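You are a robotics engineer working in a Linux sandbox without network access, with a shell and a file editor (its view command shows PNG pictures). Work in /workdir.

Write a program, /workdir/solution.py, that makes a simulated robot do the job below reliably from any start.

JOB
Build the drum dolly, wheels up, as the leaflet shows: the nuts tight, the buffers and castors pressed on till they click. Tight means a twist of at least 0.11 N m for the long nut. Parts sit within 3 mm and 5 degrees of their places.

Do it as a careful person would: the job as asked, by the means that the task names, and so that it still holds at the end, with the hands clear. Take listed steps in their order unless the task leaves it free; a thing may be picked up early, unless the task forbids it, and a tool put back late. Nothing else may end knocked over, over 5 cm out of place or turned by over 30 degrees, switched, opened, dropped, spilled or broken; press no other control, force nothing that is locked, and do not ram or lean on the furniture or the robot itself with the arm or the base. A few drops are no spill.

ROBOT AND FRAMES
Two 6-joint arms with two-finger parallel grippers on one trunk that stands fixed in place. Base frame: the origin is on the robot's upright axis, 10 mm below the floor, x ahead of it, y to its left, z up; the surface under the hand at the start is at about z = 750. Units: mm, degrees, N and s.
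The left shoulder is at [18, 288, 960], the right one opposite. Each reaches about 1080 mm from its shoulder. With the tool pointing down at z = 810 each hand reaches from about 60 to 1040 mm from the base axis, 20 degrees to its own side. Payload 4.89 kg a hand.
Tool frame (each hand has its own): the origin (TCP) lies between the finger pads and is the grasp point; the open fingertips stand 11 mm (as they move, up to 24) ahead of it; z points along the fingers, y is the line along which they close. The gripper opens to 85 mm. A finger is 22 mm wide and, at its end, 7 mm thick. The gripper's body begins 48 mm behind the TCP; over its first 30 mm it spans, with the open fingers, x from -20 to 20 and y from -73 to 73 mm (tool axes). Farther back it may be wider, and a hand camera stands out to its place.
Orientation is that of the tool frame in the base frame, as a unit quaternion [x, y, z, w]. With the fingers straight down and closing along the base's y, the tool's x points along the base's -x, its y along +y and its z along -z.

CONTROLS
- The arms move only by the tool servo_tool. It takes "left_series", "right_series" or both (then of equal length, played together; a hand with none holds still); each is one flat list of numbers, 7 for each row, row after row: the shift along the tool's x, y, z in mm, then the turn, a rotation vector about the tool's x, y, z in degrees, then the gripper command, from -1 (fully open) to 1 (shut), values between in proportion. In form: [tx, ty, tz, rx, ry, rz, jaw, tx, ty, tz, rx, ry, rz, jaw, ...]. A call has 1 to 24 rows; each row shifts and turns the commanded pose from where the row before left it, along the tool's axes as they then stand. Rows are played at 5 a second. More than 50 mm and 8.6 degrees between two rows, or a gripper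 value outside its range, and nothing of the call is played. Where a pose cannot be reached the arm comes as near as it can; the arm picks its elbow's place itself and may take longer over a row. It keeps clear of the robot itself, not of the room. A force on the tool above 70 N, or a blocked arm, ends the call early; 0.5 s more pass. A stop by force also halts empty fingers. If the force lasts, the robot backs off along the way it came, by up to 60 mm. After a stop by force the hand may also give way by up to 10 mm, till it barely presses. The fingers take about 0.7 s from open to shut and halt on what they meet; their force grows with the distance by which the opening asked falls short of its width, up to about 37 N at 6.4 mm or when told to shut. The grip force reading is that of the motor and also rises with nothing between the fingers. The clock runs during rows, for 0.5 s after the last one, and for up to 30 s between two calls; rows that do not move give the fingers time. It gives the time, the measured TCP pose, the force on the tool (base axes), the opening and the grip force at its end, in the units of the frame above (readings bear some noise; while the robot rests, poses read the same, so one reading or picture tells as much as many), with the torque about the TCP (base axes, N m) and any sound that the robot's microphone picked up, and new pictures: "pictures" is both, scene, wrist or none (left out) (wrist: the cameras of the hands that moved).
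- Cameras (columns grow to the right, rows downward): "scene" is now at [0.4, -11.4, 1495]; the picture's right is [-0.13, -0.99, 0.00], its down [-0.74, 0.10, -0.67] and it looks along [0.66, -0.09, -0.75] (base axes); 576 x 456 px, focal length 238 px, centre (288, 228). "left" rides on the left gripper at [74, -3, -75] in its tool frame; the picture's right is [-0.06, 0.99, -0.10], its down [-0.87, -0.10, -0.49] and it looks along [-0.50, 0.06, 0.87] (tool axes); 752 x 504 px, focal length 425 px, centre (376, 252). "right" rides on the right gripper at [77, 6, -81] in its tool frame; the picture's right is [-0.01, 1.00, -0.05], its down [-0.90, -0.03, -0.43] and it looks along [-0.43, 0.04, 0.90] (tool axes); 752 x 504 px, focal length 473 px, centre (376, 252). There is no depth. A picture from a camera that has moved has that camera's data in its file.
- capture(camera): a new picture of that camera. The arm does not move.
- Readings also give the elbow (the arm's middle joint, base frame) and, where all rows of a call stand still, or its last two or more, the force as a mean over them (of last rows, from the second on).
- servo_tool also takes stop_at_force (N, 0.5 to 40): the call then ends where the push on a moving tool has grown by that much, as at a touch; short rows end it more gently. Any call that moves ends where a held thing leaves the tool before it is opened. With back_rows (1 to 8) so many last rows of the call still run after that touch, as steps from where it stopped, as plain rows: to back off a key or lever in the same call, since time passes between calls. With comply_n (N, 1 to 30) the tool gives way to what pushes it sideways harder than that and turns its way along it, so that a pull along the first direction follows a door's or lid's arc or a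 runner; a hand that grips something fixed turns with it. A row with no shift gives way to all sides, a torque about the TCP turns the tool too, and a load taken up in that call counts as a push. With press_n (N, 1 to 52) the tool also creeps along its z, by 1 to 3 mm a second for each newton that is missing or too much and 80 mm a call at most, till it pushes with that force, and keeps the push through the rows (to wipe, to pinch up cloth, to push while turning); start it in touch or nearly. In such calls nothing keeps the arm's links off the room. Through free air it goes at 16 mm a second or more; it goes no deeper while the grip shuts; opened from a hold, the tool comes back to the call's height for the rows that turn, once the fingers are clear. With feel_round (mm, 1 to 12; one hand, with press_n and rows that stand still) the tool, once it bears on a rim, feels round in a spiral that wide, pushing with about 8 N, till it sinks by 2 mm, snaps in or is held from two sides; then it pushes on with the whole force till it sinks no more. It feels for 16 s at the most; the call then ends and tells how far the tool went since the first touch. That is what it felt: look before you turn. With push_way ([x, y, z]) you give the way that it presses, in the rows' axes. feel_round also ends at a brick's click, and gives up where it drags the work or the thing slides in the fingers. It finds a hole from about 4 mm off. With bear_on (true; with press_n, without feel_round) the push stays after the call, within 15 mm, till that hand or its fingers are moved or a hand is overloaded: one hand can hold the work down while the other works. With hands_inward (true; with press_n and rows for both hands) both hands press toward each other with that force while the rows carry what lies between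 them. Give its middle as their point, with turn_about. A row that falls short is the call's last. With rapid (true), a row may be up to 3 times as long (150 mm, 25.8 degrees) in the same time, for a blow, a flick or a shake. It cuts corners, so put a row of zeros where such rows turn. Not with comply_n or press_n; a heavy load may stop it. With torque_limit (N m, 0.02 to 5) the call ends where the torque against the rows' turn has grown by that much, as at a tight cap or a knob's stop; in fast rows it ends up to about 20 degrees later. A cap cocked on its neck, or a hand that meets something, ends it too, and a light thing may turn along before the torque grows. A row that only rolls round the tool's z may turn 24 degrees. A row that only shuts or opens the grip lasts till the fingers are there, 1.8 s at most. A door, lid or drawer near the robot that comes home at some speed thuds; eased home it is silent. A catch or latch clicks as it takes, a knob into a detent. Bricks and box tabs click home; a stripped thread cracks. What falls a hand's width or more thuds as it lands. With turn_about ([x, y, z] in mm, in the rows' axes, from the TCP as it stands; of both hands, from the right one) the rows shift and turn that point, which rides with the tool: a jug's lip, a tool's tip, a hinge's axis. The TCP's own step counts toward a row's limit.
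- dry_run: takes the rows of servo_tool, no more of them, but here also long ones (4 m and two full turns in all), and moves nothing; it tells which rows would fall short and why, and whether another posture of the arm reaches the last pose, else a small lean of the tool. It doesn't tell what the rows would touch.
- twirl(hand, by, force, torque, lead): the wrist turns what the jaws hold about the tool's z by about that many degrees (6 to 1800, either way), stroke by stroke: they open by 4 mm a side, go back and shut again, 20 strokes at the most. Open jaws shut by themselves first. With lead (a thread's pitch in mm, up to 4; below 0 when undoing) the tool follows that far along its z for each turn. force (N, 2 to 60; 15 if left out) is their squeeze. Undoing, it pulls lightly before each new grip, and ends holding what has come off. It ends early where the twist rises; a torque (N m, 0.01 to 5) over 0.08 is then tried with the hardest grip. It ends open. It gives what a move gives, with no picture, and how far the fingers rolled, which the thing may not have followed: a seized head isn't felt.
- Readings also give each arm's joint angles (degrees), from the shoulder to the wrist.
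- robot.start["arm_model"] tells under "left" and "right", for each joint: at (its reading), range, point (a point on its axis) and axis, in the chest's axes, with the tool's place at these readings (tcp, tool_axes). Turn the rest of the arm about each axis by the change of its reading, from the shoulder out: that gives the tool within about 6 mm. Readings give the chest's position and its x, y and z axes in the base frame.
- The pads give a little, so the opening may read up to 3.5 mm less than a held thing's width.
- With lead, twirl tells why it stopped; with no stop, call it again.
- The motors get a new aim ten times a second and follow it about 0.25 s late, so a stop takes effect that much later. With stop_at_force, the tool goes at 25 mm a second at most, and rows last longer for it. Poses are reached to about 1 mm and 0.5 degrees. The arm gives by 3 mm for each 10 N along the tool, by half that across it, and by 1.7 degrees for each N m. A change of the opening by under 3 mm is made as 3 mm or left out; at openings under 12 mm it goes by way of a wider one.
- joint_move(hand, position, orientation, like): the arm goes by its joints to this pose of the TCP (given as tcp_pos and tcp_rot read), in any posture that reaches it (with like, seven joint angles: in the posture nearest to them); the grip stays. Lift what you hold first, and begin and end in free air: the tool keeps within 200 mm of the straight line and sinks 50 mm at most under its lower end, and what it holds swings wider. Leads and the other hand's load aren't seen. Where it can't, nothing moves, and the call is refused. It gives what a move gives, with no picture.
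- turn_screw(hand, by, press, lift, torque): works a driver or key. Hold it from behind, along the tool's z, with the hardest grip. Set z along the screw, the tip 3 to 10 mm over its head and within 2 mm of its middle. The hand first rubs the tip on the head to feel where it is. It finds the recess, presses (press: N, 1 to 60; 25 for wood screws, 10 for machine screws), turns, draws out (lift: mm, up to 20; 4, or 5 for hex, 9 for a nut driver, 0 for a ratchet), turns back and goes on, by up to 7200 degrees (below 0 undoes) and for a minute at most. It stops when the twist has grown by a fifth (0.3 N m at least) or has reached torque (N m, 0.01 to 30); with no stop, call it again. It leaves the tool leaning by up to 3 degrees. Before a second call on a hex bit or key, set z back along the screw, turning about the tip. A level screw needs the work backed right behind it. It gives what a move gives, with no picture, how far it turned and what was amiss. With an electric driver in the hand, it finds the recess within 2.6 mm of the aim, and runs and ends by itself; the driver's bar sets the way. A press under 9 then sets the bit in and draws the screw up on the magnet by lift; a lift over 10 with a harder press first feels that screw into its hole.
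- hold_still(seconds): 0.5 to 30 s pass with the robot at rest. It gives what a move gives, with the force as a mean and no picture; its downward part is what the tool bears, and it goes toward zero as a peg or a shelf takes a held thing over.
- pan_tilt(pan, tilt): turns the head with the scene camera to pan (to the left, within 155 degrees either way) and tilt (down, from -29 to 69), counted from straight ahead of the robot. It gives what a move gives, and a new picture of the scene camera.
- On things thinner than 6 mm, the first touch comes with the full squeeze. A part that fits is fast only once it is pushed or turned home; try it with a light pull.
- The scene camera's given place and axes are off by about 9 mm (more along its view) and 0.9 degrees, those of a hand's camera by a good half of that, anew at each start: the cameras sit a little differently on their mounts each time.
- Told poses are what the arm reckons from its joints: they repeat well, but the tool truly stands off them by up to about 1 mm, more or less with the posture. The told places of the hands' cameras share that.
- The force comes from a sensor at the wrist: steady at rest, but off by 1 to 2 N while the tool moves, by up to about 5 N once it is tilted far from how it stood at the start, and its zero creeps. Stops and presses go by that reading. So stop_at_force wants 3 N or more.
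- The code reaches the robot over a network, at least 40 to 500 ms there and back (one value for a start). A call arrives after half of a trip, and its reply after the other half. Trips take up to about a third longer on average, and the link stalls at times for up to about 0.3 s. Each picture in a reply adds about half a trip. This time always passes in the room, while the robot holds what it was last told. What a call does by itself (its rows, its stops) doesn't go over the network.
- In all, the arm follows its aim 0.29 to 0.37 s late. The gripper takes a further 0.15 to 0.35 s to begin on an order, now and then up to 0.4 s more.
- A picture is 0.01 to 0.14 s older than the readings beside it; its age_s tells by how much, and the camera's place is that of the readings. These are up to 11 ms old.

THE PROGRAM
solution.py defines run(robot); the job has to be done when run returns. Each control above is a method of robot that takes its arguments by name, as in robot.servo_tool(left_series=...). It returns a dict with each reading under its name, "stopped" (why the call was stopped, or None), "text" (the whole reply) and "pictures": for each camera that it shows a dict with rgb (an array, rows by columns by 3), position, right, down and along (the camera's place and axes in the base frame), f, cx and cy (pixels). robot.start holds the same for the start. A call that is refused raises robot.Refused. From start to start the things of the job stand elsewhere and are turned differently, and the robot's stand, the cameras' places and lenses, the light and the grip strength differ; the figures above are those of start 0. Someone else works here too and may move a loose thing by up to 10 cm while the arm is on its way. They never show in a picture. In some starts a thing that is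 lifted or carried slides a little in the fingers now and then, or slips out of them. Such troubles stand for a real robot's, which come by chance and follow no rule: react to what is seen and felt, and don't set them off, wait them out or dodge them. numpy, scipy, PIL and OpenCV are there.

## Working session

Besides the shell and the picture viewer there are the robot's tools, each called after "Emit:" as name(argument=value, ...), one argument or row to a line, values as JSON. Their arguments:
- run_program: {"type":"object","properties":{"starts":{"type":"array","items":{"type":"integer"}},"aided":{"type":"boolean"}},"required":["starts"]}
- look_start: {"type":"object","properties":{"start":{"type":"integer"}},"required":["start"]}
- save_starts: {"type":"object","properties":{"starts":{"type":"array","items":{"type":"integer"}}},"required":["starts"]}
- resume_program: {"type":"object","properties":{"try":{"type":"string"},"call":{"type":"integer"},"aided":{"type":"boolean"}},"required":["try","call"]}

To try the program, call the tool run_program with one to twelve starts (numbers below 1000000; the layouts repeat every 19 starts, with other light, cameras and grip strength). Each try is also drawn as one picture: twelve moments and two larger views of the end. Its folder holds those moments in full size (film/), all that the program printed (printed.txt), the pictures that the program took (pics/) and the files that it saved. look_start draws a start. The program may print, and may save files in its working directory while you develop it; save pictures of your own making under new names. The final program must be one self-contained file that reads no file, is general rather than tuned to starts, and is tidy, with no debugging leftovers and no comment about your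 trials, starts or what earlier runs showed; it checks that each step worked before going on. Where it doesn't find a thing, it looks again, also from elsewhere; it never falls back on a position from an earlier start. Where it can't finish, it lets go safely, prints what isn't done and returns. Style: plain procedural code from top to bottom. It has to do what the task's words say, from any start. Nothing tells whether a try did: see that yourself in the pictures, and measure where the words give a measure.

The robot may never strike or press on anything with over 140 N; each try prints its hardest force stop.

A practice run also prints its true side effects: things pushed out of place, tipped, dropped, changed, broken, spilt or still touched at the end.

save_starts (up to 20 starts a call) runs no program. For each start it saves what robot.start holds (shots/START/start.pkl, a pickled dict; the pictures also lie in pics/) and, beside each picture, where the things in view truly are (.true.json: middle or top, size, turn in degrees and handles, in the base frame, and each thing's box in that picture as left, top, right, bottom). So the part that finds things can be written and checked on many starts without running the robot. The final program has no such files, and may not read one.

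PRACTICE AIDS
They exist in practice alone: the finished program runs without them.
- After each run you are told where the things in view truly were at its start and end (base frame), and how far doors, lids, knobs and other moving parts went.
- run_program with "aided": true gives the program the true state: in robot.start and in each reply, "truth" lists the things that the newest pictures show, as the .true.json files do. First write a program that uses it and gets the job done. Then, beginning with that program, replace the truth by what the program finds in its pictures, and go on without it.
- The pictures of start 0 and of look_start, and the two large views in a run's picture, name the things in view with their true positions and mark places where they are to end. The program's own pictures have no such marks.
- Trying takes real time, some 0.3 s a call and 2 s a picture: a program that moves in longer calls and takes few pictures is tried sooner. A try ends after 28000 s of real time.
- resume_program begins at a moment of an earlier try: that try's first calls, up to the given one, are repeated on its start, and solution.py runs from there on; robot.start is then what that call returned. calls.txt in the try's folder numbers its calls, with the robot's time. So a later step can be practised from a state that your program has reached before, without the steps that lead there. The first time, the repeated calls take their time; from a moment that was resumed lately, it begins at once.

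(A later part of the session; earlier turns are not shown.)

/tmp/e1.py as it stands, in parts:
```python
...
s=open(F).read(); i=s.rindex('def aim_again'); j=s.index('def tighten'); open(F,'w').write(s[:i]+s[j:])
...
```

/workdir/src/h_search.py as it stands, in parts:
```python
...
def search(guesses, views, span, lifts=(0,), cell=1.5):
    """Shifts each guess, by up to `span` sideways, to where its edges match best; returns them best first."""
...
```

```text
start 7: the program ran to its end; ended at 2822 s after 1140 calls; force stops 0; side effects: none; picture: runs/019_start7/film.png
truly, at the start (base frame, mm): dolly pan middle [641.0, -109.0, 780.0], turned -81.0 degrees; dolly leg middle [592.0, 79.0, 761.0], turned 1.0 degrees; thick washer middle [732.0, 260.0, 767.0], turned -85.0 degrees; dolly leg middle [594.0, 153.0, 761.0], turned -176.0 degrees; thick washer middle [736.0, 201.0, 767.0], turned 89.0 degrees; dolly leg middle [550.0, 207.0, 761.0], turned 7.0 degrees; thick washer middle [735.0, 141.0, 767.0], turned 88.0 degrees; dolly leg middle [547.0, 296.0, 761.0], turned 23.0 degrees; thick washer middle [735.0, 84.0, 767.0], turned -96.0 degrees; long nut middle [841.0, 218.0, 758.0], turned -170.0 degrees; swivel castor middle [506.0, -366.0, 763.0], turned -110.0 degrees; round buffer middle [620.0, -319.0, 760.0], turned 139.0 degrees; long nut middle [891.0, -389.0, 758.0], turned 19.0 degrees; swivel castor middle [811.0, -503.0, 762.0], turned 71.0 degrees; round buffer middle [555.0, -459.0, 760.0], turned 46.0 degrees; long nut middle [797.0, 142.0, 758.0], turned 7.0 degrees
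truly, at the end (base frame, mm): dolly pan middle [641.0, -107.0, 780.0], turned -82.0 degrees; dolly leg middle [690.0, -41.0, 790.0], turned 53.0 degrees; dolly leg middle [592.0, -173.0, 790.0], turned -127.0 degrees; dolly leg middle [707.0, -156.0, 790.0], turned -37.0 degrees; thick washer middle [598.0, -166.0, 795.0], turned 80.0 degrees; dolly leg middle [576.0, -58.0, 790.0], turned 143.0 degrees; thick washer middle [700.0, -151.0, 795.0], turned -104.0 degrees; long nut middle [700.0, -151.0, 811.0], turned 83.0 degrees; swivel castor middle [563.0, -212.0, 819.0], turned -128.0 degrees; round buffer middle [763.0, -89.0, 788.0], turned -152.0 degrees; long nut middle [582.0, -63.0, 811.0], turned 21.0 degrees; swivel castor middle [746.0, -185.0, 819.0], turned -37.0 degrees; round buffer middle [623.0, 16.0, 788.0], turned 84.0 degrees; long nut middle [684.0, -48.0, 811.0], turned -69.0 degrees; swivel castor middle [537.0, -29.0, 819.0], turned 144.0 degrees; round buffer middle [659.0, -230.0, 788.0], turned 105.0 degrees
                                                                                                                                                                                                                                                                                                                                                                                                                                                                                                                                                                                                                                                                                                                                                                                                                                                                                                                                                                                                                                                                                                                                                                                                                                                                                                                                                                                              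                                                                                                                                                                                                                                                                                                                                                                                                                                                                                                                                                                                                                                                                                                                                                                                                                                                                                                                                                                                                                                                                                                                                                                
#1140 t2822 END troubles 5 real 3080

start 8: the program ran to its end; ended at 3033 s after 1094 calls; force stops 0; side effects: none; picture: runs/019_start8/film.png
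truly, at the start (base frame, mm): dolly pan middle [712.0, 12.0, 772.0], turned -89.0 degrees; dolly leg middle [633.0, 186.0, 753.0], turned 13.0 degrees; thick washer middle [827.0, 361.0, 759.0], turned -99.0 degrees; dolly leg middle [675.0, 255.0, 753.0], turned 4.0 degrees; thick washer middle [823.0, 307.0, 759.0], turned 88.0 degrees; dolly leg middle [672.0, 343.0, 753.0], turned 121.0 degrees; thick washer middle [810.0, 251.0, 759.0], turned 85.0 degrees; dolly leg middle [880.0, 455.0, 753.0], turned 150.0 degrees; thick washer middle [800.0, 202.0, 759.0], turned -82.0 degrees; long nut middle [631.0, -398.0, 749.0], turned -88.0 degrees; swivel castor middle [565.0, -394.0, 754.0], turned 128.0 degrees; round buffer middle [1038.0, 285.0, 751.0], turned -77.0 degrees; long nut middle [713.0, 415.0, 749.0], turned -172.0 degrees; swivel castor middle [659.0, -184.0, 754.0], turned -98.0 degrees; round buffer middle [672.0, -302.0, 751.0], turned -16.0 degrees; long nut middle [995.0, 230.0, 749.0], turned 24.0 degrees
truly, at the end (base frame, mm): dolly pan middle [712.0, 12.0, 772.0], turned -89.0 degrees; dolly leg middle [773.0, -47.0, 782.0], turned -44.0 degrees; dolly leg middle [771.0, 73.0, 782.0], turned 45.0 degrees; dolly leg middle [653.0, -48.0, 782.0], turned -134.0 degrees; thick washer middle [764.0, 67.0, 788.0], turned 100.0 degrees; dolly leg middle [652.0, 71.0, 782.0], turned 136.0 degrees; long nut middle [764.0, 66.0, 804.0], turned 167.0 degrees; swivel castor middle [565.0, -394.0, 754.0], turned 128.0 degrees; round buffer middle [1038.0, 285.0, 751.0], turned -77.0 degrees; long nut middle [766.0, -40.0, 804.0], turned 54.0 degrees; swivel castor middle [659.0, -184.0, 754.0], turned -98.0 degrees; round buffer middle [672.0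, -302.0, 751.0], turned -16.0 degrees; long nut middle [659.0, -42.0, 804.0], turned 16.0 degrees; swivel castor middle [714.0, -400.0, 754.0], turned -16.0 degrees; round buffer middle [932.0, 261.0, 751.0], turned -96.0 degrees; long nut middle [677.0, 50.0, 797.0], turned -135.0 degrees
                                                                                                                                                                                                                                                                                                                                                                                                                                                                                                                                                                                                                                                                                                                                                                                                                                                                                                                                                                                                                                                                                                                                                                                                                                                                                                                                                                                                                                                                                                                                                                                                                                                                                                                                                                                                                                                                                                                                                                                                                                                                                                                                                                                            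                                                                                                                                                                                                                                                                                                                                                                  
#1094 t3033 END troubles 7 real 3200

start 9: the program ran to its end; ended at 1948 s after 724 calls; force stops 0; side effects: none; picture: runs/019_start9/film.png
truly, at the start (base frame, mm): dolly pan middle [632.0, 60.0, 763.0], turned -72.0 degrees; dolly leg middle [564.0, 275.0, 744.0], turned 2.0 degrees; thick washer middle [715.0, 432.0, 750.0], turned 95.0 degrees; dolly leg middle [578.0, 322.0, 744.0], turned 178.0 degrees; thick washer middle [725.0, 375.0, 750.0], turned 115.0 degrees; dolly leg middle [614.0, 373.0, 744.0], turned -6.0 degrees; thick washer middle [742.0, 320.0, 750.0], turned 103.0 degrees; dolly leg middle [490.0, 454.0, 744.0], turned -86.0 degrees; thick washer middle [751.0, 261.0, 750.0], turned -82.0 degrees; long nut middle [827.0, 426.0, 740.0], turned -126.0 degrees; swivel castor middle [906.0, -308.0, 745.0], turned 52.0 degrees; round buffer middle [576.0, 472.0, 742.0], turned -71.0 degrees; long nut middle [576.0, -321.0, 740.0], turned 18.0 degrees; swivel castor middle [655.0, -327.0, 745.0], turned -41.0 degrees; round buffer middle [571.0, -189.0, 742.0], turned -149.0 degrees; long nut middle [920.0, 344.0, 740.0], turned -132.0 degrees
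truly, at the end (base frame, mm): dolly pan middle [632.0, 60.0, 763.0], turned -72.0 degrees; dolly leg middle [709.0, 22.0, 774.0], turned -27.0 degrees; dolly leg middle [593.0, -17.0, 774.0], turned -116.0 degrees; dolly leg middle [554.0, 99.0, 774.0], turned 153.0 degrees; thick washer middle [700.0, 26.0, 780.0], turned 77.0 degrees; dolly leg middle [671.0, 138.0, 774.0], turned 63.0 degrees; thick washer middle [597.0, -8.0, 780.0], turned -107.0 degrees; long nut middle [701.0, 26.0, 796.0], turned 62.0 degrees; swivel castor middle [755.0, -1.0, 805.0], turned -27.0 degrees; round buffer middle [507.0, 19.0, 772.0], turned -21.0 degrees; long nut middle [666.0, 129.0, 796.0], turned -171.0 degrees; swivel castor middle [570.0, -64.0, 805.0], turned -116.0 degrees; round buffer middle [590.0, 185.0, 772.0], turned -103.0 degrees; long nut middle [562.0, 95.0, 796.0], turned 2.0 degrees; swivel castor middle [508.0, 122.0, 805.0], turned 154.0 degrees; round buffer middle [673.0, -64.0, 772.0], turned 132.0 degrees
                                                                                                                                                                                                                                                                                                                                                                                                                                                                                                                                                                                                                                                                                                                                                                                                                                                                                                                                                                                                                                                                                                                                                                                                                                                                                                                                                                                                              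                                                                                                                                                                                                                                                                                                                                                                                                                                                                                                                                                                                                                                                                                                                                                                                                                                                                                                                                                                                                                                                                                                                                                 
#724 t1948 END troubles 0 real 2318

start 10: the program ran to its end; ended at 2518 s after 1055 calls; force stops 0; side effects: dl castor2 is still touched; picture: runs/019_start10/film.png
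truly, at the start (base frame, mm): dolly pan middle [584.0, 77.0, 775.0], turned -83.0 degrees; dolly leg middle [511.0, 255.0, 756.0], turned 18.0 degrees; thick washer middle [600.0, 472.0, 762.0], turned 93.0 degrees; dolly leg middle [421.0, 336.0, 756.0], turned -83.0 degrees; thick washer middle [610.0, 410.0, 762.0], turned -91.0 degrees; dolly leg middle [735.0, 452.0, 756.0], turned -20.0 degrees; thick washer middle [616.0, 347.0, 762.0], turned -86.0 degrees; dolly leg middle [449.0, 460.0, 756.0], turned 172.0 degrees; thick washer middle [621.0, 285.0, 762.0], turned 97.0 degrees; long nut middle [683.0, 361.0, 753.0], turned 158.0 degrees; swivel castor middle [873.0, -169.0, 757.0], turned -64.0 degrees; round buffer middle [523.0, -239.0, 754.0], turned -28.0 degrees; long nut middle [544.0, 467.0, 753.0], turned -137.0 degrees; swivel castor middle [676.0, -307.0, 757.0], turned 164.0 degrees; round buffer middle [501.0, -352.0, 754.0], turned -153.0 degrees; long nut middle [789.0, 373.0, 753.0], turned 48.0 degrees
truly, at the end (base frame, mm): dolly pan middle [584.0, 77.0, 775.0], turned -83.0 degrees; dolly leg middle [638.0, 144.0, 786.0], turned 52.0 degrees; thick washer middle [526.0, 124.0, 791.0], turned 85.0 degrees; dolly leg middle [652.0, 24.0, 786.0], turned -38.0 degrees; thick washer middle [538.0, 18.0, 791.0], turned -99.0 degrees; dolly leg middle [518.0, 130.0, 786.0], turned 142.0 degrees; thick washer middle [632.0, 137.0, 791.0], turned -92.0 degrees; dolly leg middle [532.0, 11.0, 786.0], turned -128.0 degrees; thick washer middle [643.0, 30.0, 791.0], turned 88.0 degrees; long nut middle [631.0, 137.0, 808.0], turned -117.0 degrees; swivel castor middle [873.0, -169.0, 757.0], turned -64.0 degrees; round buffer middle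 [569.0, 205.0, 784.0], turned 38.0 degrees; long nut middle [644.0, 31.0, 808.0], turned -58.0 degrees; swivel castor middle [676.0, -307.0, 757.0], turned 164.0 degrees; round buffer middle [599.0, -50.0, 784.0], turned -142.0 degrees; long nut middle [525.0, 124.0, 808.0], turned -86.0 degrees
                                                                                                                                                                                                                                                                                                                                                                                                                                                                                                                                                                                                                                                                                                                                                                                                                                                                                                                                                                                                                                                                                                                                                                                                                                                                                                                                                                                                                                                                                                                                                                                                                                                                                                                                                                                                                                                                                                                                                                                                                                                                                                                                                                                      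                                                                                                                                                                                                                                                                                                                                                                        
#1055 t2518 END troubles 7 real 2741

start 11: the program ran to its end; ended at 2565 s after 1008 calls; force stops 0; side effects: dl nut2 is still touched; picture: runs/019_start11/film.png
truly, at the start (base frame, mm): dolly pan middle [685.0, 8.0, 772.0], turned -81.0 degrees; dolly leg middle [621.0, 196.0, 753.0], turned 171.0 degrees; thick washer middle [766.0, 374.0, 760.0], turned -95.0 degrees; dolly leg middle [652.0, 256.0, 753.0], turned 179.0 degrees; thick washer middle [764.0, 315.0, 760.0], turned -71.0 degrees; dolly leg middle [657.0, 317.0, 753.0], turned -16.0 degrees; thick washer middle [756.0, 258.0, 760.0], turned 61.0 degrees; dolly leg middle [591.0, 387.0, 753.0], turned 25.0 degrees; thick washer middle [756.0, 210.0, 760.0], turned 110.0 degrees; long nut middle [685.0, 388.0, 749.0], turned 76.0 degrees; swivel castor middle [739.0, -213.0, 754.0], turned -49.0 degrees; round buffer middle [819.0, 216.0, 751.0], turned 55.0 degrees; long nut middle [859.0, 312.0, 749.0], turned 10.0 degrees; swivel castor middle [915.0, -326.0, 754.0], turned -128.0 degrees; round buffer middle [562.0, -194.0, 751.0], turned -161.0 degrees; long nut middle [623.0, -397.0, 749.0], turned -169.0 degrees
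truly, at the end (base frame, mm): dolly pan middle [684.0, 9.0, 772.0], turned -82.0 degrees; dolly leg middle [633.0, -60.0, 783.0], turned -126.0 degrees; thick washer middle [623.0, 55.0, 788.0], turned -105.0 degrees; dolly leg middle [615.0, 60.0, 783.0], turned 143.0 degrees; thick washer middle [639.0, -53.0, 788.0], turned -72.0 degrees; dolly leg middle [736.0, 78.0, 783.0], turned 53.0 degrees; dolly leg middle [753.0, -44.0, 783.0], turned -38.0 degrees; swivel castor middle [739.0, -213.0, 754.0], turned -49.0 degrees; swivel castor middle [915.0, -326.0, 754.0], turned -128.0 degrees; round buffer middle [562.0, -194.0, 751.0], turned -161.0 degrees; long nut middle [626.0, 54.0, 850.0], turned -7.0 degrees; swivel castor middle [787.0, -351.0, 785.0], turned -3.0 degrees; long nut middle [638.0, -53.0, 805.0], turned 168.0 degrees; swivel castor middle [897.0, -436.0, 754.0], turned 42.0 degrees; round buffer middle [634.0, -259.0, 751.0], turned -97.0 degrees; ribbed strip middle [761.0, 290.0, 749.0], turned -92.0 degrees
                                                                                                                                                                                                                                                                                                                                                                                                                                                                                                                                                                                                                                                                                                                                                                                                                                                                                                                                                                                                                                                                                                                                                                                                                                                                                                                                                                                                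                                                                                                                                                                                                                                                                                                                                                                                                                                                                                                                                                                                                                                                                                                                                                                                                                                                                                                                                                                                                                                                                                                                                                              
#1008 t2565 END troubles 7 real 2715

start 12: the program ran to its end; ended at 1786 s after 783 calls; force stops 0; side effects: none; picture: runs/019_start12/film.png
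truly, at the start (base frame, mm): dolly pan middle [740.0, 59.0, 777.0], turned -110.0 degrees; dolly leg middle [622.0, 397.0, 759.0], turned 76.0 degrees; dolly leg middle [681.0, 244.0, 759.0], turned -170.0 degrees; thick washer middle [814.0, 356.0, 766.0], turned -92.0 degrees; dolly leg middle [714.0, 348.0, 759.0], turned 14.0 degrees; thick washer middle [816.0, 299.0, 766.0], turned 90.0 degrees; dolly leg middle [721.0, 417.0, 759.0], turned -12.0 degrees; thick washer middle [807.0, 245.0, 766.0], turned -101.0 degrees; long nut middle [598.0, -268.0, 755.0], turned -75.0 degrees; swivel castor middle [912.0, -238.0, 760.0], turned 29.0 degrees; round buffer middle [974.0, 282.0, 757.0], turned 137.0 degrees; long nut middle [638.0, -178.0, 755.0], turned 90.0 degrees; swivel castor middle [898.0, -314.0, 760.0], turned -117.0 degrees; round buffer middle [872.0, 195.0, 757.0], turned 54.0 degrees; long nut middle [747.0, -266.0, 755.0], turned 64.0 degrees; swivel castor middle [742.0, -180.0, 760.0], turned -124.0 degrees
truly, at the end (base frame, mm): dolly pan middle [740.0, 59.0, 777.0], turned -110.0 degrees; dolly leg middle [816.0, 95.0, 787.0], turned 25.0 degrees; thick washer middle [709.0, 126.0, 793.0], turned -92.0 degrees; dolly leg middle [666.0, 24.0, 787.0], turned -154.0 degrees; thick washer middle [674.0, 28.0, 793.0], turned -95.0 degrees; dolly leg middle [776.0, -16.0, 787.0], turned -65.0 degrees; thick washer middle [807.0, 91.0, 793.0], turned 83.0 degrees; dolly leg middle [705.0, 135.0, 787.0], turned 115.0 degrees; thick washer middle [772.0, -7.0, 793.0], turned -109.0 degrees; long nut middle [602.0, -268.0, 755.0], turned -74.0 degrees; swivel castor middle [912.0, -238.0, 760.0], turned 29.0 degrees; round buffer middle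 [974.0, 282.0, 757.0], turned 137.0 degrees; long nut middle [807.0, 91.0, 809.0], turned -64.0 degrees; swivel castor middle [898.0, -314.0, 760.0], turned -117.0 degrees; round buffer middle [872.0, 195.0, 757.0], turned 54.0 degrees; long nut middle [746.0, -267.0, 755.0], turned 65.0 degrees
                                                                                                                                                                                                                                                                                                                                                                                                                                                                                                                                                                                                                                                                                                                                                                                                                                                                                                                                                                                                                                                                                                                                                                                                                                                                                                                                                                                                                                                                                                                                                                                                                                                                                                                                                                                                                                                                                                                                                                                                                                                                                                                                                                                      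                                                                                                                                                                                                                                                                                                                                                                         
#783 t1786 END troubles 7 real 1634

start 13: the program ran to its end; ended at 2886 s after 1088 calls; force stops 1, the hardest at 89 N; side effects: none; picture: runs/019_start13/film.png
truly, at the start (base frame, mm): dolly pan middle [697.0, 63.0, 766.0], turned -81.0 degrees; dolly leg middle [576.0, 259.0, 748.0], turned -172.0 degrees; thick washer middle [726.0, 445.0, 754.0], turned 97.0 degrees; dolly leg middle [622.0, 320.0, 748.0], turned 15.0 degrees; thick washer middle [733.0, 391.0, 754.0], turned 97.0 degrees; dolly leg middle [617.0, 385.0, 748.0], turned 3.0 degrees; thick washer middle [740.0, 337.0, 754.0], turned 97.0 degrees; dolly leg middle [627.0, 447.0, 748.0], turned 16.0 degrees; thick washer middle [747.0, 283.0, 754.0], turned 97.0 degrees; swivel castor middle [829.0, -368.0, 749.0], turned 55.0 degrees; round buffer middle [649.0, -154.0, 747.0], turned 125.0 degrees; long nut middle [815.0, 268.0, 745.0], turned -142.0 degrees; swivel castor middle [740.0, -184.0, 749.0], turned 96.0 degrees; round buffer middle [580.0, -245.0, 747.0], turned -170.0 degrees; long nut middle [865.0, 372.0, 745.0], turned -91.0 degrees; swivel castor middle [690.0, -377.0, 749.0], turned 25.0 degrees
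truly, at the end (base frame, mm): dolly pan middle [697.0, 65.0, 766.0], turned -81.0 degrees; dolly leg middle [651.0, 1.0, 776.0], turned -126.0 degrees; dolly leg middle [762.0, 18.0, 776.0], turned -36.0 degrees; dolly leg middle [634.0, 111.0, 776.0], turned 144.0 degrees; dolly leg middle [744.0, 128.0, 776.0], turned 54.0 degrees; swivel castor middle [623.0, -36.0, 804.0], turned -126.0 degrees; round buffer middle [679.0, 183.0, 774.0], turned -165.0 degrees; swivel castor middle [772.0, 166.0, 804.0], turned 54.0 degrees; round buffer middle [815.0, 83.0, 774.0], turned -100.0 degrees; long nut middle [640.0, 106.0, 796.0], turned 140.0 degrees; swivel castor middle [596.0, 139.0, 804.0], turned 143.0 degrees; round buffer middle [715.0, -53.0, 774.0], turned 43.0 degrees; long nut middle [656.0, 8.0, 796.0], turned 104.0 degrees; swivel castor middle [646.0, -130.0, 749.0], turned -122.0 degrees; round buffer middle [579.0, 47.0, 774.0], turned 158.0 degrees; drilled block middle [811.0, -232.0, 749.0], turned -81.0 degrees
                                                                                                                                                                                                                                                                                                                                                                                                                                                                                                                                                                                                                                                                                                                                                                                                                                                                                                                                                                                                                                                                                                                                                                                                                                                                                                                                                                                                   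                                                                                                                                                                                                                                                                                                                                                                                                                                                                                                                                                                                                                                                                                                                                                                                                                                                                                                                                                                                                                                                                                                                                                           
#1088 t2886 END troubles 7 real 3230
```

```bash
cd /workdir; for d in runs/019_*; do echo "== $d"; grep -h "TROUBLE\|Error\|NUDGE\|LOW ROUTE" $d/printed.txt | sed "s/'mount_one', //; s/'advance', //" | cut -c1-210; done; grep -h TORQUE runs/019_start[0145]/printed.txt
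```

```text
== runs/019_start0
#259 t537 !!! TROUBLE a nut does not go on last fit 0.81 ['thread_on']
#405 t1019 !!! TROUBLE a nut does not go on last fit 0.78 ['thread_on']
#477 t1163 LOW ROUTE FAILED
== runs/019_start1
#288 t735 !!! TROUBLE the jaws shut to 0 mm instead of 19 mm last fit 0.03 ['pick', 'grip']
#572 t1719 LOW ROUTE FAILED
== runs/019_start10
#248 t501 !!! TROUBLE a nut does not go on last fit 0.84 ['thread_on']
#333 t662 !!! TROUBLE a nut does not sit where it should last fit 0.13 ['fasten', 'check_seat']
#451 t1006 LOW ROUTE FAILED
#453 t1011 !!! TROUBLE the pan is no longer where it was last fit 0.27 ['thread_on', 'refit_seat']
#454 t1013 LOW ROUTE FAILED
#554 t1205 !!! TROUBLE a nut does not sit where it should last fit 0.13 ['fasten', 'check_seat']
#700 t1738 LOW ROUTE FAILED
#702 t1744 !!! TROUBLE the pan is no longer where it was last fit 0.35 ['thread_on', 'refit_seat']
#703 t1746 LOW ROUTE FAILED
#771 t1876 NUDGE ('right', array([ 783.3, -295.7,  774. ]), array([30.9,  8.3,  0. ]))
#776 t1892 !!! TROUBLE a nut could not be taken from where it lay last fit 0.80 ['advance']
#846 t2021 LOW ROUTE FAILED
#1055 t2518 !!! TROUBLE the pan is no longer where it was last fit 0.29 ['thread_on', 'refit_seat']
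== runs/019_start11
#242 t511 !!! TROUBLE a nut does not sit where it should last fit 0.17 ['fasten', 'check_seat']
#364 t779 !!! TROUBLE a nut does not sit where it should last fit 0.15 ['fasten', 'check_seat']
#567 t1476 !!! TROUBLE a nut is nowhere to be seen last fit 0.73 ['next_part']
#677 t1734 !!! TROUBLE a nut does not sit where it should last fit 0.13 ['fasten', 'check_seat']
#782 t1974 !!! TROUBLE a nut does not go on last fit 0.80 ['thread_on']
#874 t2164 !!! TROUBLE a nut does not sit where it should last fit 0.11 ['fasten', 'check_seat']
#1008 t2565 !!! TROUBLE a nut does not go on last fit 0.81 ['thread_on']
== runs/019_start12
#238 t491 !!! TROUBLE the pan is no longer where it was last fit 0.18 ['thread_on', 'refit_seat']
#316 t670 !!! TROUBLE the pan is no longer where it was last fit 0.15 ['thread_on', 'refit_seat']
#391 t836 !!! TROUBLE the pan is no longer where it was last fit 0.10 ['thread_on', 'refit_seat']
#490 t1050 !!! TROUBLE a nut does not go on last fit 0.79 ['thread_on']
#618 t1436 !!! TROUBLE the pan is no longer where it was last fit 0.21 ['thread_on', 'refit_seat']
#694 t1596 !!! TROUBLE the pan is no longer where it was last fit 0.15 ['thread_on', 'refit_seat']
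#783 t1786 !!! TROUBLE a nut does not sit where it should last fit 0.14 ['fasten', 'check_seat']
== runs/019_start13
#118 t261 !!! TROUBLE the left hand was stopped: stopped in row 5 (left hand): the held thing left the tool; the commanded pose is now the measured one last fit 0.80 ['thread_on', 'travel', 'go', 'move']
#442 t1394 !!! TROUBLE the jaws shut to 0 mm instead of 19 mm last fit 0.09 ['pick', 'grip']
#543 t1606 !!! TROUBLE a nut does not go on last fit 0.72 ['thread_on']
#889 t2448 !!! TROUBLE the right hand was stopped: stopped in row 9 (right hand): the held thing left the tool; the commanded pose is now the measured one last fit 0.58 ['set_down', 'travel', 'go', 'move']
AttributeError: 'NoneType' object has no attribute 'hand'
#982 t2688 !!! TROUBLE the left hand was stopped: stopped in row 3 (left hand): the force on the tool passed its limit at 89 N (the readings are from after the stop); the commanded pose is now the measured one 
#1019 t2743 !!! TROUBLE the pan was not found last fit 0.27 ['look_round', 'take_stock', 'find_pan']
#1084 t2876 NUDGE ('right', array([ 573.6, -150.7,  769.4]), array([30.9,  8.3,  0. ]))
#1088 t2886 !!! TROUBLE a castor could not be taken from where it lay last fit 0.61 ['advance']
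== runs/019_start4
#137 t286 LOW ROUTE FAILED
#390 t1211 !!! TROUBLE a nut has turned too far in the jaws last fit 0.67 ['thread_on']
== runs/019_start5
#293 t863 !!! TROUBLE the pan is no longer where it was last fit 0.31 ['thread_on', 'refit_seat']
#728 t2333 LOW ROUTE FAILED
== runs/019_start6
#310 t796 !!! TROUBLE a nut does not sit where it should last fit 0.12 ['fasten', 'check_seat']
#378 t923 LOW ROUTE FAILED
#391 t947 !!! TROUBLE a nut does not sit where it should last fit 0.10 ['fasten', 'check_seat']
#528 t1398 !!! TROUBLE a nut does not sit where it should last fit 0.13 ['fasten', 'check_seat']
#666 t1680 !!! TROUBLE a nut does not sit where it should last fit 0.12 ['fasten', 'check_seat']
#797 t2098 !!! TROUBLE a nut is nowhere to be seen last fit 0.67 ['next_part']
#894 t2300 !!! TROUBLE a nut does not sit where it should last fit 0.12 ['fasten', 'check_seat']
#1233 t3140 !!! TROUBLE the fingers met something on the way in last fit 0.58 ['pick', 'grip']
== runs/019_start7
#274 t550 !!! TROUBLE a nut does not sit where it should last fit 0.14 ['fasten', 'check_seat']
#409 t963 !!! TROUBLE a nut does not sit where it should last fit 0.13 ['fasten', 'check_seat']
#531 t1358 !!! TROUBLE a nut does not go on last fit 0.76 ['thread_on']
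#657 t1753 !!! TROUBLE the jaws shut to 0 mm instead of 20 mm last fit 0.05 ['pick', 'grip']
#737 t1902 !!! TROUBLE a nut does not go on last fit 0.74 ['thread_on']
== runs/019_start8
#245 t515 !!! TROUBLE a nut does not sit where it should last fit 0.12 ['fasten', 'check_seat']
#465 t1304 !!! TROUBLE a nut does not go on last fit 0.81 ['thread_on']
AttributeError: 'NoneType' object has no attribute 'hand'
AttributeError: 'NoneType' object has no attribute 'hand'
#649 t2014 NUDGE ('right', array([ 571.3, -251.1,  774.3]), array([ 8.3, 30.9,  0. ]))
#653 t2023 !!! TROUBLE a nut could not be taken from where it lay last fit 0.54 ['advance']
#797 t2406 !!! TROUBLE a nut does not sit where it should last fit 0.17 ['fasten', 'check_seat']
#894 t2606 !!! TROUBLE a nut is nowhere to be seen last fit 0.11 ['next_part']
#993 t2809 !!! TROUBLE a nut is nowhere to be seen last fit 0.14 ['next_part']
#1094 t3033 !!! TROUBLE a nut is nowhere to be seen last fit 0.13 ['next_part']
== runs/019_start9
#594 t1681 LOW ROUTE FAILED
#679 t1858 LOW ROUTE FAILED
#364 t934 TORQUE [-0.  -0.   0.1] [0.14, -0.08, 0.21] 0.02
#272 t711 TORQUE [0.  0.  0.4] [0.09, -0.24, 0.14] 0.02
#273 t712 TORQUE [0.  0.  0.9] [0.0, -0.31, 0.21] 0.02
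#277 t711 TORQUE [ 0.  -0.   0.3] [0.01, 0.06, 0.16] -0.05
#273 t822 TORQUE [0.  0.  0.2] [0.1, -0.08, 0.24] 0.11
#274 t823 TORQUE [-0.   0.1  0.9] [0.18, -0.02, 0.27] 0.11
```

```bash
cd /workdir && cat > dev/nuts.py <<'E'
import glob,re,sys
K=sys.argv[2] if len(sys.argv)>2 else 'nut'
for f in sorted(glob.glob('runs/%s_*/printed.txt'%sys.argv[1])):
    L=open(f).read().split('\n'); kind=None; print(f)
    for i,l in enumerate(L):
        if ' inspect ' in l: kind=l.split()[3]; ins=l; bores=[m.split()[-1] for m in L[max(0,i-10):i] if ' bore ' in m][-2:]
        if ' plan ' in l and kind==K:
            out=[]
            for m in L[i+1:i+50]:
                if 'TROUBLE' in m: out.append(m.split('TROUBLE')[1][:32]); break
                if 'DONE' in m: out.append('OK'); break
                if ' load ' in m:
                    t=re.search(r'TRUE d=(\[.*?\]).*tilt (\d+)',m); s=re.search(r'steady (\S+) slid (\S+) by (\S+)',m)
                    out.append('%s %s/%s/%s %s'%(m.split()[0],s[1],s[2],s[3],re.sub(' +',' ',t[1])+'t'+t[2] if t else '?'))
                if 'inspect' in m: break
            p=l.split()
            print('  t'+ins.split('tilt')[1].split()[0],bores,p[3][0],p[5],'L'+p[11],'w'+p[13],re.sub(' +',' ',l.split('tool')[1]),'=>',' | '.join(out))
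E
python dev/nuts.py 019
```

```text
runs/019_start0/printed.txt
  t90.0 ['-1.4', '0.0'] l 0 L45 w18.9  [ 8. 0. 18.5] => #251 0.59/0.96/8.8 [-3.2 -2.3 -8.7]t0 | #256 0.97/0.98/0.9 [-1.2 -1.3 -8.8]t10 |  a nut does not go on last fit 0
  t90.0 ['-1.2', '0.0'] r 0 L45 w18.9  [ 8. -0. 18.5] => #335 0.72/0.88/6.4 [-0.3 0.6 -0.1]t0 | OK
  t90.0 ['-1.9', '0.0'] l None L17 w27.2  [ 4. 0. 21.2] => 
  t89.6 ['-1.3', '0.0'] l 2 L45 w18.9  [ 8. 0. 18.5] => #397 0.68/0.95/9.3 ? | #401 0.77/0.97/1.5 ? |  a nut does not go on last fit 0
  t90.0 ['1.3', '0.0'] r None L15 w18.9  [-0. -0. 20.] => 
  t89.1 ['-1.3', '0.0'] r 3 L38 w18.9  [ 8. -0. 18.5] => #495 0.60/0.77/5.9 [ 0.3 0.3 -0.2]t1 | OK
  t90.0 ['-1.1', '1.2'] r 1 L38 w18.9  [ 4. 0. 21.2] => #532 0.61/0.79/7.1 [ 0.6 -0.1 0.5]t0 | OK
  t90.0 ['-1.4', '2.9'] l 2 L38 w18.9  [ 4. -0. 21.2] => #570 0.75/0.86/10.2 [-0.3 -0.3 -0.6]t0 | OK
runs/019_start1/printed.txt
  t90.0 ['0.0', '2.9'] l 3 L45 w19.5  [-8. -0. 17.] => #244 0.79/0.80/2.0 [1.2 0.7 0.6]t0 | OK
  t90.0 ['2.7', '0.0'] l 0 L45 w19.5  [-4. -0. 20.] =>  the jaws shut to 0 mm instead o
  t90.0 ['0.0', '3.1'] l 0 L52 w19.5  [-8. -0. 16.] => #365 0.73/0.81/2.3 [ 0.9 0.6 -0.4]t0 | OK
  t90.0 ['3.0', '0.0'] l 2 L45 w19.5  [-4. 0. 20.] => #401 0.58/0.77/1.8 ? | OK
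  t90.0 ['-1.3', '0.0'] l 1 L45 w19.5  [ 4. 0. 20.] => #439 0.78/0.88/5.5 [ 0.2 0.1 -0.2]t0 | OK
runs/019_start10/printed.txt
  t90.0 ['-0.8', '3.1'] l 3 L45 w20.5  [ 4. -0. 20.] => #238 0.73/0.94/10.6 [-3.3 -1.3 -9.1]t0 | #245 0.21/0.97/2.6 [ 0.5 -0.1 -8.9]t1 |  a nut does not go on last fit 0
  t90.0 ['-1.2', '0.0'] l 3 L38 w20.5  [ 4. 0. 20.] => #322 0.60/0.81/8.0 [-2.6 -4.3 -5.2]t0 |  a nut does not sit where it sho
  t90.0 ['0.0', '-1.3'] r 0 L38 w20.5  [ 8. -0. 20.] => #404 0.75/0.80/8.1 [ 0.3 -0. -0.2]t0 | OK
  t90.0 ['0.0', '2.6'] r 1 L30 w20.5  [-8. -0. 17.] => #453 0.77/0.82/0.4 ? |  the pan is no longer where it w
  t90.0 ['0.0', '1.9'] l None L15 w29.4  [-4. -0. 20.] => 
  t89.1 ['-1.7', '0.0'] l 3 L38 w20.5  [ 4. -0. 20.] => #545 0.55/0.87/10.3 [-3.5 -5. -7.1]t1 |  a nut does not sit where it sho
  t90.0 ['-1.7', '0.0'] r 1 L45 w20.5  [ 8. -0. 20.] => #624 0.75/0.96/10.9 [ 0.8 -0.3 -0.2]t0 | OK
  t90.0 ['2.7', '-0.9'] l 3 L45 w20.5  [ 4. -0. 20.] => #664 0.74/0.92/10.5 [ 0.1 0.1 -0.2]t1 | OK
  t90.0 ['-0.1', '2.5'] r 2 L30 w20.5  [-8. 0. 16.] => #702 0.83/0.85/1.3 ? |  the pan is no longer where it w
  t90.0 ['0.0', '2.2'] r 2 L30 w20.5  [-8. 0. 16.] => #848 0.83/0.85/0.6 ? | OK
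runs/019_start11/printed.txt
  t90.0 ['-1.1', '0.0'] r 3 L45 w20.8  [ 8. -0. 17.] => #233 0.56/0.95/8.5 ? |  a nut does not sit where it sho
  t90.0 ['-1.1', '0.0'] r 3 L45 w20.8  [ 4. -0. 20.] => #355 0.70/0.97/9.4 [-3.3 2.2 -8.4]t0 |  a nut does not sit where it sho
  t90.0 ['3.7', '0.0'] l 3 L45 w20.8  [-8. -0. 17.] => #478 0.83/0.84/1.1 [-0.4 -0.4 -0.3]t0 | OK
  t90.0 ['0.0', '2.9'] l None L0 w20.8  [ 0. -0. 17.] => 
  t89.4 ['-1.4', '0.0'] l 0 L45 w20.8  [ 8. -0. 17.] => #545 0.83/0.97/10.0 [ 0.5 -0.3 -0.5]t1 | OK
  t90.0 ['-2.1', '0.0'] l None L0 w29.8  [ 0. 0. 18.] => 
  t90.0 ['3.6', '0.0'] l None L15 w29.8  [-4. -0. 21.2] => 
  t89.3 ['-1.2', '0.0'] r 1 L45 w20.8  [ 4. -0. 20.] => #668 0.70/0.96/9.9 [-3.6 0.9 -8.8]t1 |  a nut does not sit where it sho
  t90.0 ['0.0', '2.0'] r None L0 w29.8  [ 4. 0. 18.5] => 
  t89.7 ['-1.3', '0.0'] l 2 L45 w20.8  [ 8. 0. 17.] => #773 0.78/0.97/10.3 [-3.2 -1.8 -9.1]t1 | #779 0.25/0.96/2.9 [ 0.7 0.3 -9.5]t1 |  a nut does not go on last fit 0
  t90.0 ['-1.4', '0.0'] r 1 L45 w20.8  [ 4. -0. 20.] => #865 0.74/0.96/9.6 ? |  a nut does not sit where it sho
  t90.0 ['0.0', '2.8'] l None L0 w29.8  [ 0. 0. 20.] => 
  t89.4 ['-1.2', '0.0'] l 2 L38 w20.8  [ 4. 0. 21.2] => #961 0.82/0.89/11.8 ? | OK
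  t90.0 ['-1.4', '2.7'] l 1 L38 w20.8  [ 8. 0. 17.] => #999 0.65/0.92/10.8 [ -4.9 0.2 -10.4]t0 | #1003 0.83/0.92/2.5 [ -3.1 0.3 -10.8]t9 |  a nut does not go on last fit 0
runs/019_start12/printed.txt
  t90.0 ['1.7', '0.0'] r 0 L38 w19.9  [-4. 0. 21.2] => #238 0.82/0.82/0.5 [ 0.7 -0.5 1.2]t0 |  the pan is no longer where it w
  t90.0 ['-2.1', '0.0'] r 0 L38 w19.9  [-4. -0. 21.2] => #316 0.81/0.84/0.5 [0.2 0.5 1.4]t1 |  the pan is no longer where it w
  t90.0 ['2.7', '0.0'] r 0 L38 w19.9  [-8. 0. 16.] => #391 0.77/0.82/2.2 [-1.4 0.7 1. ]t0 |  the pan is no longer where it w
  t90.0 ['-1.4', '0.0'] l None L23 w28.6  [-0. 0. 21.2] => 
  t89.2 ['-1.4', '0.0'] l 3 L45 w19.9  [ 8. -0. 17.] => #482 0.58/0.93/9.6 ? | #486 0.91/0.98/2.1 ? |  a nut does not go on last fit 0
  t90.0 ['-1.7', '1.2'] r 0 L30 w19.9  [ 4. 0. 20.] => #568 0.70/0.80/0.7 [-0.4 1.2 -1. ]t1 | OK
  t90.0 ['-1.2', '3.0'] r 1 L52 w19.9  [-8. 0. 17.] => #618 0.61/0.76/1.5 [ 0.1 -0.2 1.5]t0 |  the pan is no longer where it w
  t90.0 ['-1.1', '2.0'] r 1 L38 w19.9  [-8. -0. 18.5] => #694 0.74/0.77/0.7 [0.1 0.2 1.4]t0 |  the pan is no longer where it w
  t90.0 ['-1.3', '3.2'] l 3 L45 w19.9  [ 8. 0. 17.] => #773 0.64/0.94/7.8 ? |  a nut does not sit where it sho
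runs/019_start13/printed.txt
  t90.0 ['-0.8', '1.9'] l 3 L30 w19.0  [ 4. -0. 21.2] => #328 0.78/0.84/8.0 [-0.1 -0.1 -1.4]t0 | OK
  t90.0 ['-1.4', '0.0'] l 2 L38 w19.0  [ 4. 0. 21.2] => #375 0.73/0.92/11.0 [0.1 1.1 0.3]t0 | OK
  t0.0 ['-6.3', '0.0'] l 0 L0 w16.6  [ 0. 0. 16.] => #411 0.75/0.78/0.4 [ 0.9 0.8 -0.4]t0 | OK
  t90.0 ['0.0', '3.2'] l 1 L30 w19.0  [-4. 0. 21.2] =>  the jaws shut to 0 mm instead o
  t90.0 ['4.6', '0.0'] l None L23 w19.0  [ 4. 0. 20.] => 
  t89.1 ['-1.6', '0.0'] l 1 L38 w19.0  [ 8. 0. 20.] => #534 0.66/0.89/11.3 [-6.2 0.7 -9.9]t1 | #538 0.80/0.89/0.5 [ -2.9 -0.4 -10.7]t14 |  a nut does not go on last fit 0
  t90.0 ['-1.3', '1.9'] l 1 L30 w19.0  [ 4. 0. 21.2] => #623 0.69/0.85/7.6 [-0.4 0.2 -0.6]t2 | OK
runs/019_start4/printed.txt
  t90.0 ['-1.1', '2.7'] l 3 L45 w19.5  [-4. 0. 21.2] => #248 0.63/0.71/0.5 [ 1.5 -0.6 -0.5]t1 | OK
  t90.0 ['2.5', '0.0'] r 0 L45 w19.5  [-4. -0. 20.] => #296 0.77/0.82/1.8 ? | OK
  t90.0 ['-1.0', '1.6'] l 2 L30 w19.5  [-8. -0. 18.5] => #335 0.69/0.76/3.3 [ 1.1 -0.2 0.5]t0 | OK
  t90.0 ['-0.8', '2.5'] l None L0 w19.5  [ 0. 0. 17.] => 
  t88.7 ['-1.6', '0.0'] l 1 L38 w19.5  [ 4. 0. 20.] => #390 0.31/0.43/3.2 [ 0.9 -0.1 -1.3]t0 |  a nut has turned too far in the
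  t90.0 ['-1.4', '2.4'] l 1 L38 w19.5  [ 4. -0. 21.2] => #469 0.51/0.79/8.0 [-0.4 0.3 0.3]t0 | OK
runs/019_start5/printed.txt
  t90.0 ['-2.0', '0.0'] l 3 L38 w19.0  [-4. -0. 21.2] => #245 0.80/0.82/1.0 [ 0.6 0.5 -0.8]t0 | OK
  t90.0 ['0.0', '2.5'] l 2 L30 w19.0  [-4. 0. 20.] => #293 0.67/0.72/2.1 [0.1 0.5 0.4]t0 |  the pan is no longer where it w
  t90.0 ['-1.4', '0.0'] l 2 L38 w19.0  [ 8. -0. 17.] => #372 0.70/0.80/4.2 [ 0.2 0.1 -0.5]t0 | OK
  t90.0 ['-0.6', '2.8'] l 0 L38 w19.0  [ 4. 0. 20.] => #410 0.68/0.78/4.8 [0.4 0.6 0.4]t0 | OK
  t90.0 ['-0.9', '2.4'] l 1 L30 w19.0  [-4. 0. 20.] => #449 0.63/0.71/0.6 [-0.4 0.1 -0.4]t0 | OK
runs/019_start6/printed.txt
  t90.0 ['-1.4', '0.0'] r 0 L45 w20.6  [-8. -0. 17.] => #239 0.87/0.89/1.5 ? | OK
  t90.0 ['0.0', '-1.7'] l None L7 w20.6  [ 4. -0. 18.5] => 
  t89.8 ['-1.5', '0.0'] l 3 L45 w20.6  [ 4. -0. 21.2] => #301 0.74/0.94/5.8 [-2.3 -3.3 -4.7]t0 |  a nut does not sit where it sho
  t90.0 ['-2.2', '0.0'] l 3 L45 w20.6  [ 8. -0. 21.2] => #381 0.51/0.95/8.1 [-2.8 -3.1 -6.9]t0 |  a nut does not sit where it sho
  t90.0 ['-1.7', '0.0'] r 3 L45 w20.6  [-8. 0. 21.2] => #464 0.78/0.80/1.3 [ 0.3 -0.7 -1.5]t0 | OK
  t90.0 ['-0.7', '2.0'] l None L15 w29.5  [ 4. 0. 18.5] => 
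  t89.1 ['-1.6', '0.0'] l 2 L45 w20.6  [ 8. -0. 17.] => #519 0.68/0.97/9.1 [-1.9 -1.5 -8.6]t1 |  a nut does not sit where it sho
  t90.0 ['0.0', '2.8'] l None L15 w20.6  [-4. -0. 18.5] => 
  t89.8 ['-1.6', '0.0'] l 2 L45 w20.6  [ 8. 0. 17.] => #657 0.73/0.97/8.8 [-2.6 -2.5 -8.3]t0 |  a nut does not sit where it sho
  t89.4 ['0.0', '-2.2'] l 2 L45 w20.6  [-8. -0. 21.2] => #773 0.76/0.83/1.2 [-0.4 -0.3 -0.2]t1 | OK
  t90.0 ['-1.1', '0.0'] r None L0 w20.6  [-8. -0. 18.5] => 
  t89.8 ['-1.5', '0.0'] l 1 L45 w20.6  [ 4. 0. 20.] => #885 0.70/0.94/8.0 [-3.9 -1.1 -6.1]t0 |  a nut does not sit where it sho
  t90.0 ['-0.7', '2.7'] l 1 L38 w20.6  [ 8. -0. 21.2] => #968 0.73/0.90/9.6 [0.2 0.3 0.6]t0 | OK
runs/019_start7/printed.txt
  t90.0 ['0.0', '3.5'] l None L0 w19.8  [ 0. -0. 17.] => 
  t93.5 ['-1.5', '0.0'] l 3 L45 w19.8  [ 8. 0. 18.5] => #263 0.56/0.94/5.7 [-1.9 -4. -5.2]t3 |  a nut does not sit where it sho
  t90.0 ['-1.6', '0.0'] r 0 L38 w19.8  [ 8. -0. 21.2] => #350 0.72/0.93/9.7 [-0.1 -1. 0.2]t0 | OK
  t90.0 ['-1.6', '0.0'] l 3 L38 w19.8  [ 4. 0. 20.] => #398 0.67/0.89/9.1 [-3.5 -5.6 -6.8]t0 |  a nut does not sit where it sho
  t90.0 ['0.0', '2.5'] l 3 L38 w19.8  [ 8. 0. 21.2] => #479 0.69/0.86/10.2 [-0.3 -0.8 0.3]t0 | OK
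  t90.0 ['-1.6', '0.0'] l 2 L45 w19.8  [ 8. 0. 17.] => #518 0.72/0.97/10.4 ? | #525 0.82/0.87/0.9 ? |  a nut does not go on last fit 0
  t90.0 ['0.0', '3.6'] r None L15 w28.4  [ 4. 0. 18.5] => 
  t89.2 ['-1.4', '0.0'] r 1 L38 w19.8  [ 4. 0. 21.2] => #622 0.70/0.88/9.0 [ 0.2 -0.6 0.4]t1 | OK
  t90.0 ['0.3', '-1.4'] l 2 L45 w19.8  [-4. -0. 21.2] =>  the jaws shut to 0 mm instead o
  t90.0 ['-1.1', '0.0'] l 2 L45 w19.8  [ 4. -0. 20.] => #728 0.56/0.97/11.7 ? | #733 0.92/0.97/2.0 ? |  a nut does not go on last fit 0
  t90.0 ['-1.1', '1.9'] l 2 L45 w19.8  [ 8. 0. 17.] => #818 0.76/0.97/10.2 [-0.3 -0.3 -0.1]t0 | OK
runs/019_start8/printed.txt
  t90.0 ['-1.7', '0.0'] r 3 L45 w20.3  [ 8. -0. 17.] => #235 0.61/0.94/9.2 ? |  a nut does not sit where it sho
  t90.0 ['0.0', '-1.4'] r 0 L45 w20.3  [-8. 0. 17.] => #357 0.80/0.81/0.8 [ 0.2 -0. 0.1]t0 | OK
  t90.0 ['-1.5', '0.0'] l 3 L45 w20.3  [ 4. -0. 20.] => #404 0.83/0.91/9.1 [-0.7 -0.4 0.9]t0 | OK
  t90.0 ['0.0', '4.0'] l None L15 w20.3  [ 4. 0. 18.5] => 
  t89.3 ['-1.6', '0.0'] l 2 L45 w20.3  [ 4. -0. 20.] => #456 0.74/0.91/10.3 [-1.8 -1.4 -8.6]t1 | #462 0.83/0.95/0.6 [-2.2 -1. -8.9]t2 |  a nut does not go on last fit 0
  t180.0 ['0.0', '5.0'] l None L0 w17.7  [-0. -0. 17.] => 
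  t179.8 ['0.0', '4.8'] r None L0 w17.7  [-0. -0. 16.] => 
  t179.5 ['0.0', '4.8'] r None L0 w17.7  [ 0. 0. 16.] => 
  t179.6 ['0.0', '4.4'] r None L0 w17.7  [ 0. 0. 16.] => 
  t179.4 ['0.0', '3.9'] r None L0 w17.7  [-0. -0. 16.] => 
  t90.0 ['-2.1', '2.3'] l 2 L45 w20.3  [ 4. 0. 20.] => #622 0.78/0.93/9.9 [ 0.3 -0.1 0.2]t0 | OK
  t180.0 ['0.0', '4.0'] r None L0 w17.7  [-0. -0. 16.] => 
  t179.9 ['0.0', '3.8'] r None L0 w17.7  [-0. 0. 16.] => 
  t179.9 ['0.0', '3.7'] r None L30 w20.3  [-4. 0. 21.2] => 
  t90.0 ['0.0', '3.1'] r None L0 w20.3  [-0. 0. 17.] => 
  t89.4 ['-1.2', '0.0'] r 1 L45 w20.3  [ 8. 0. 17.] => #788 0.70/0.95/9.7 [-3. 3. -8.6]t1 |  a nut does not sit where it sho
runs/019_start9/printed.txt
  t90.0 ['2.6', '0.0'] l 2 L30 w20.9  [-4. 0. 20.] => #242 0.72/0.79/1.1 ? | OK
  t90.0 ['0.0', '2.7'] r 0 L45 w20.9  [-4. 0. 20.] => #290 0.76/0.78/1.8 [-1. 0.1 -0.1]t0 | OK
  t90.0 ['-0.9', '2.4'] l 3 L38 w20.9  [ 4. 0. 20.] => #331 0.76/0.85/4.7 [-0.2 0.6 -0. ]t0 | OK
  t90.0 ['-0.5', '0.0'] l None L15 w30.0  [ 4. 0. 18.] => 
  t89.0 ['-1.1', '0.0'] l 1 L38 w20.9  [ 4. -0. 20.] => #382 0.75/0.88/7.5 [0.7 0.3 0.4]t1 | OK
```

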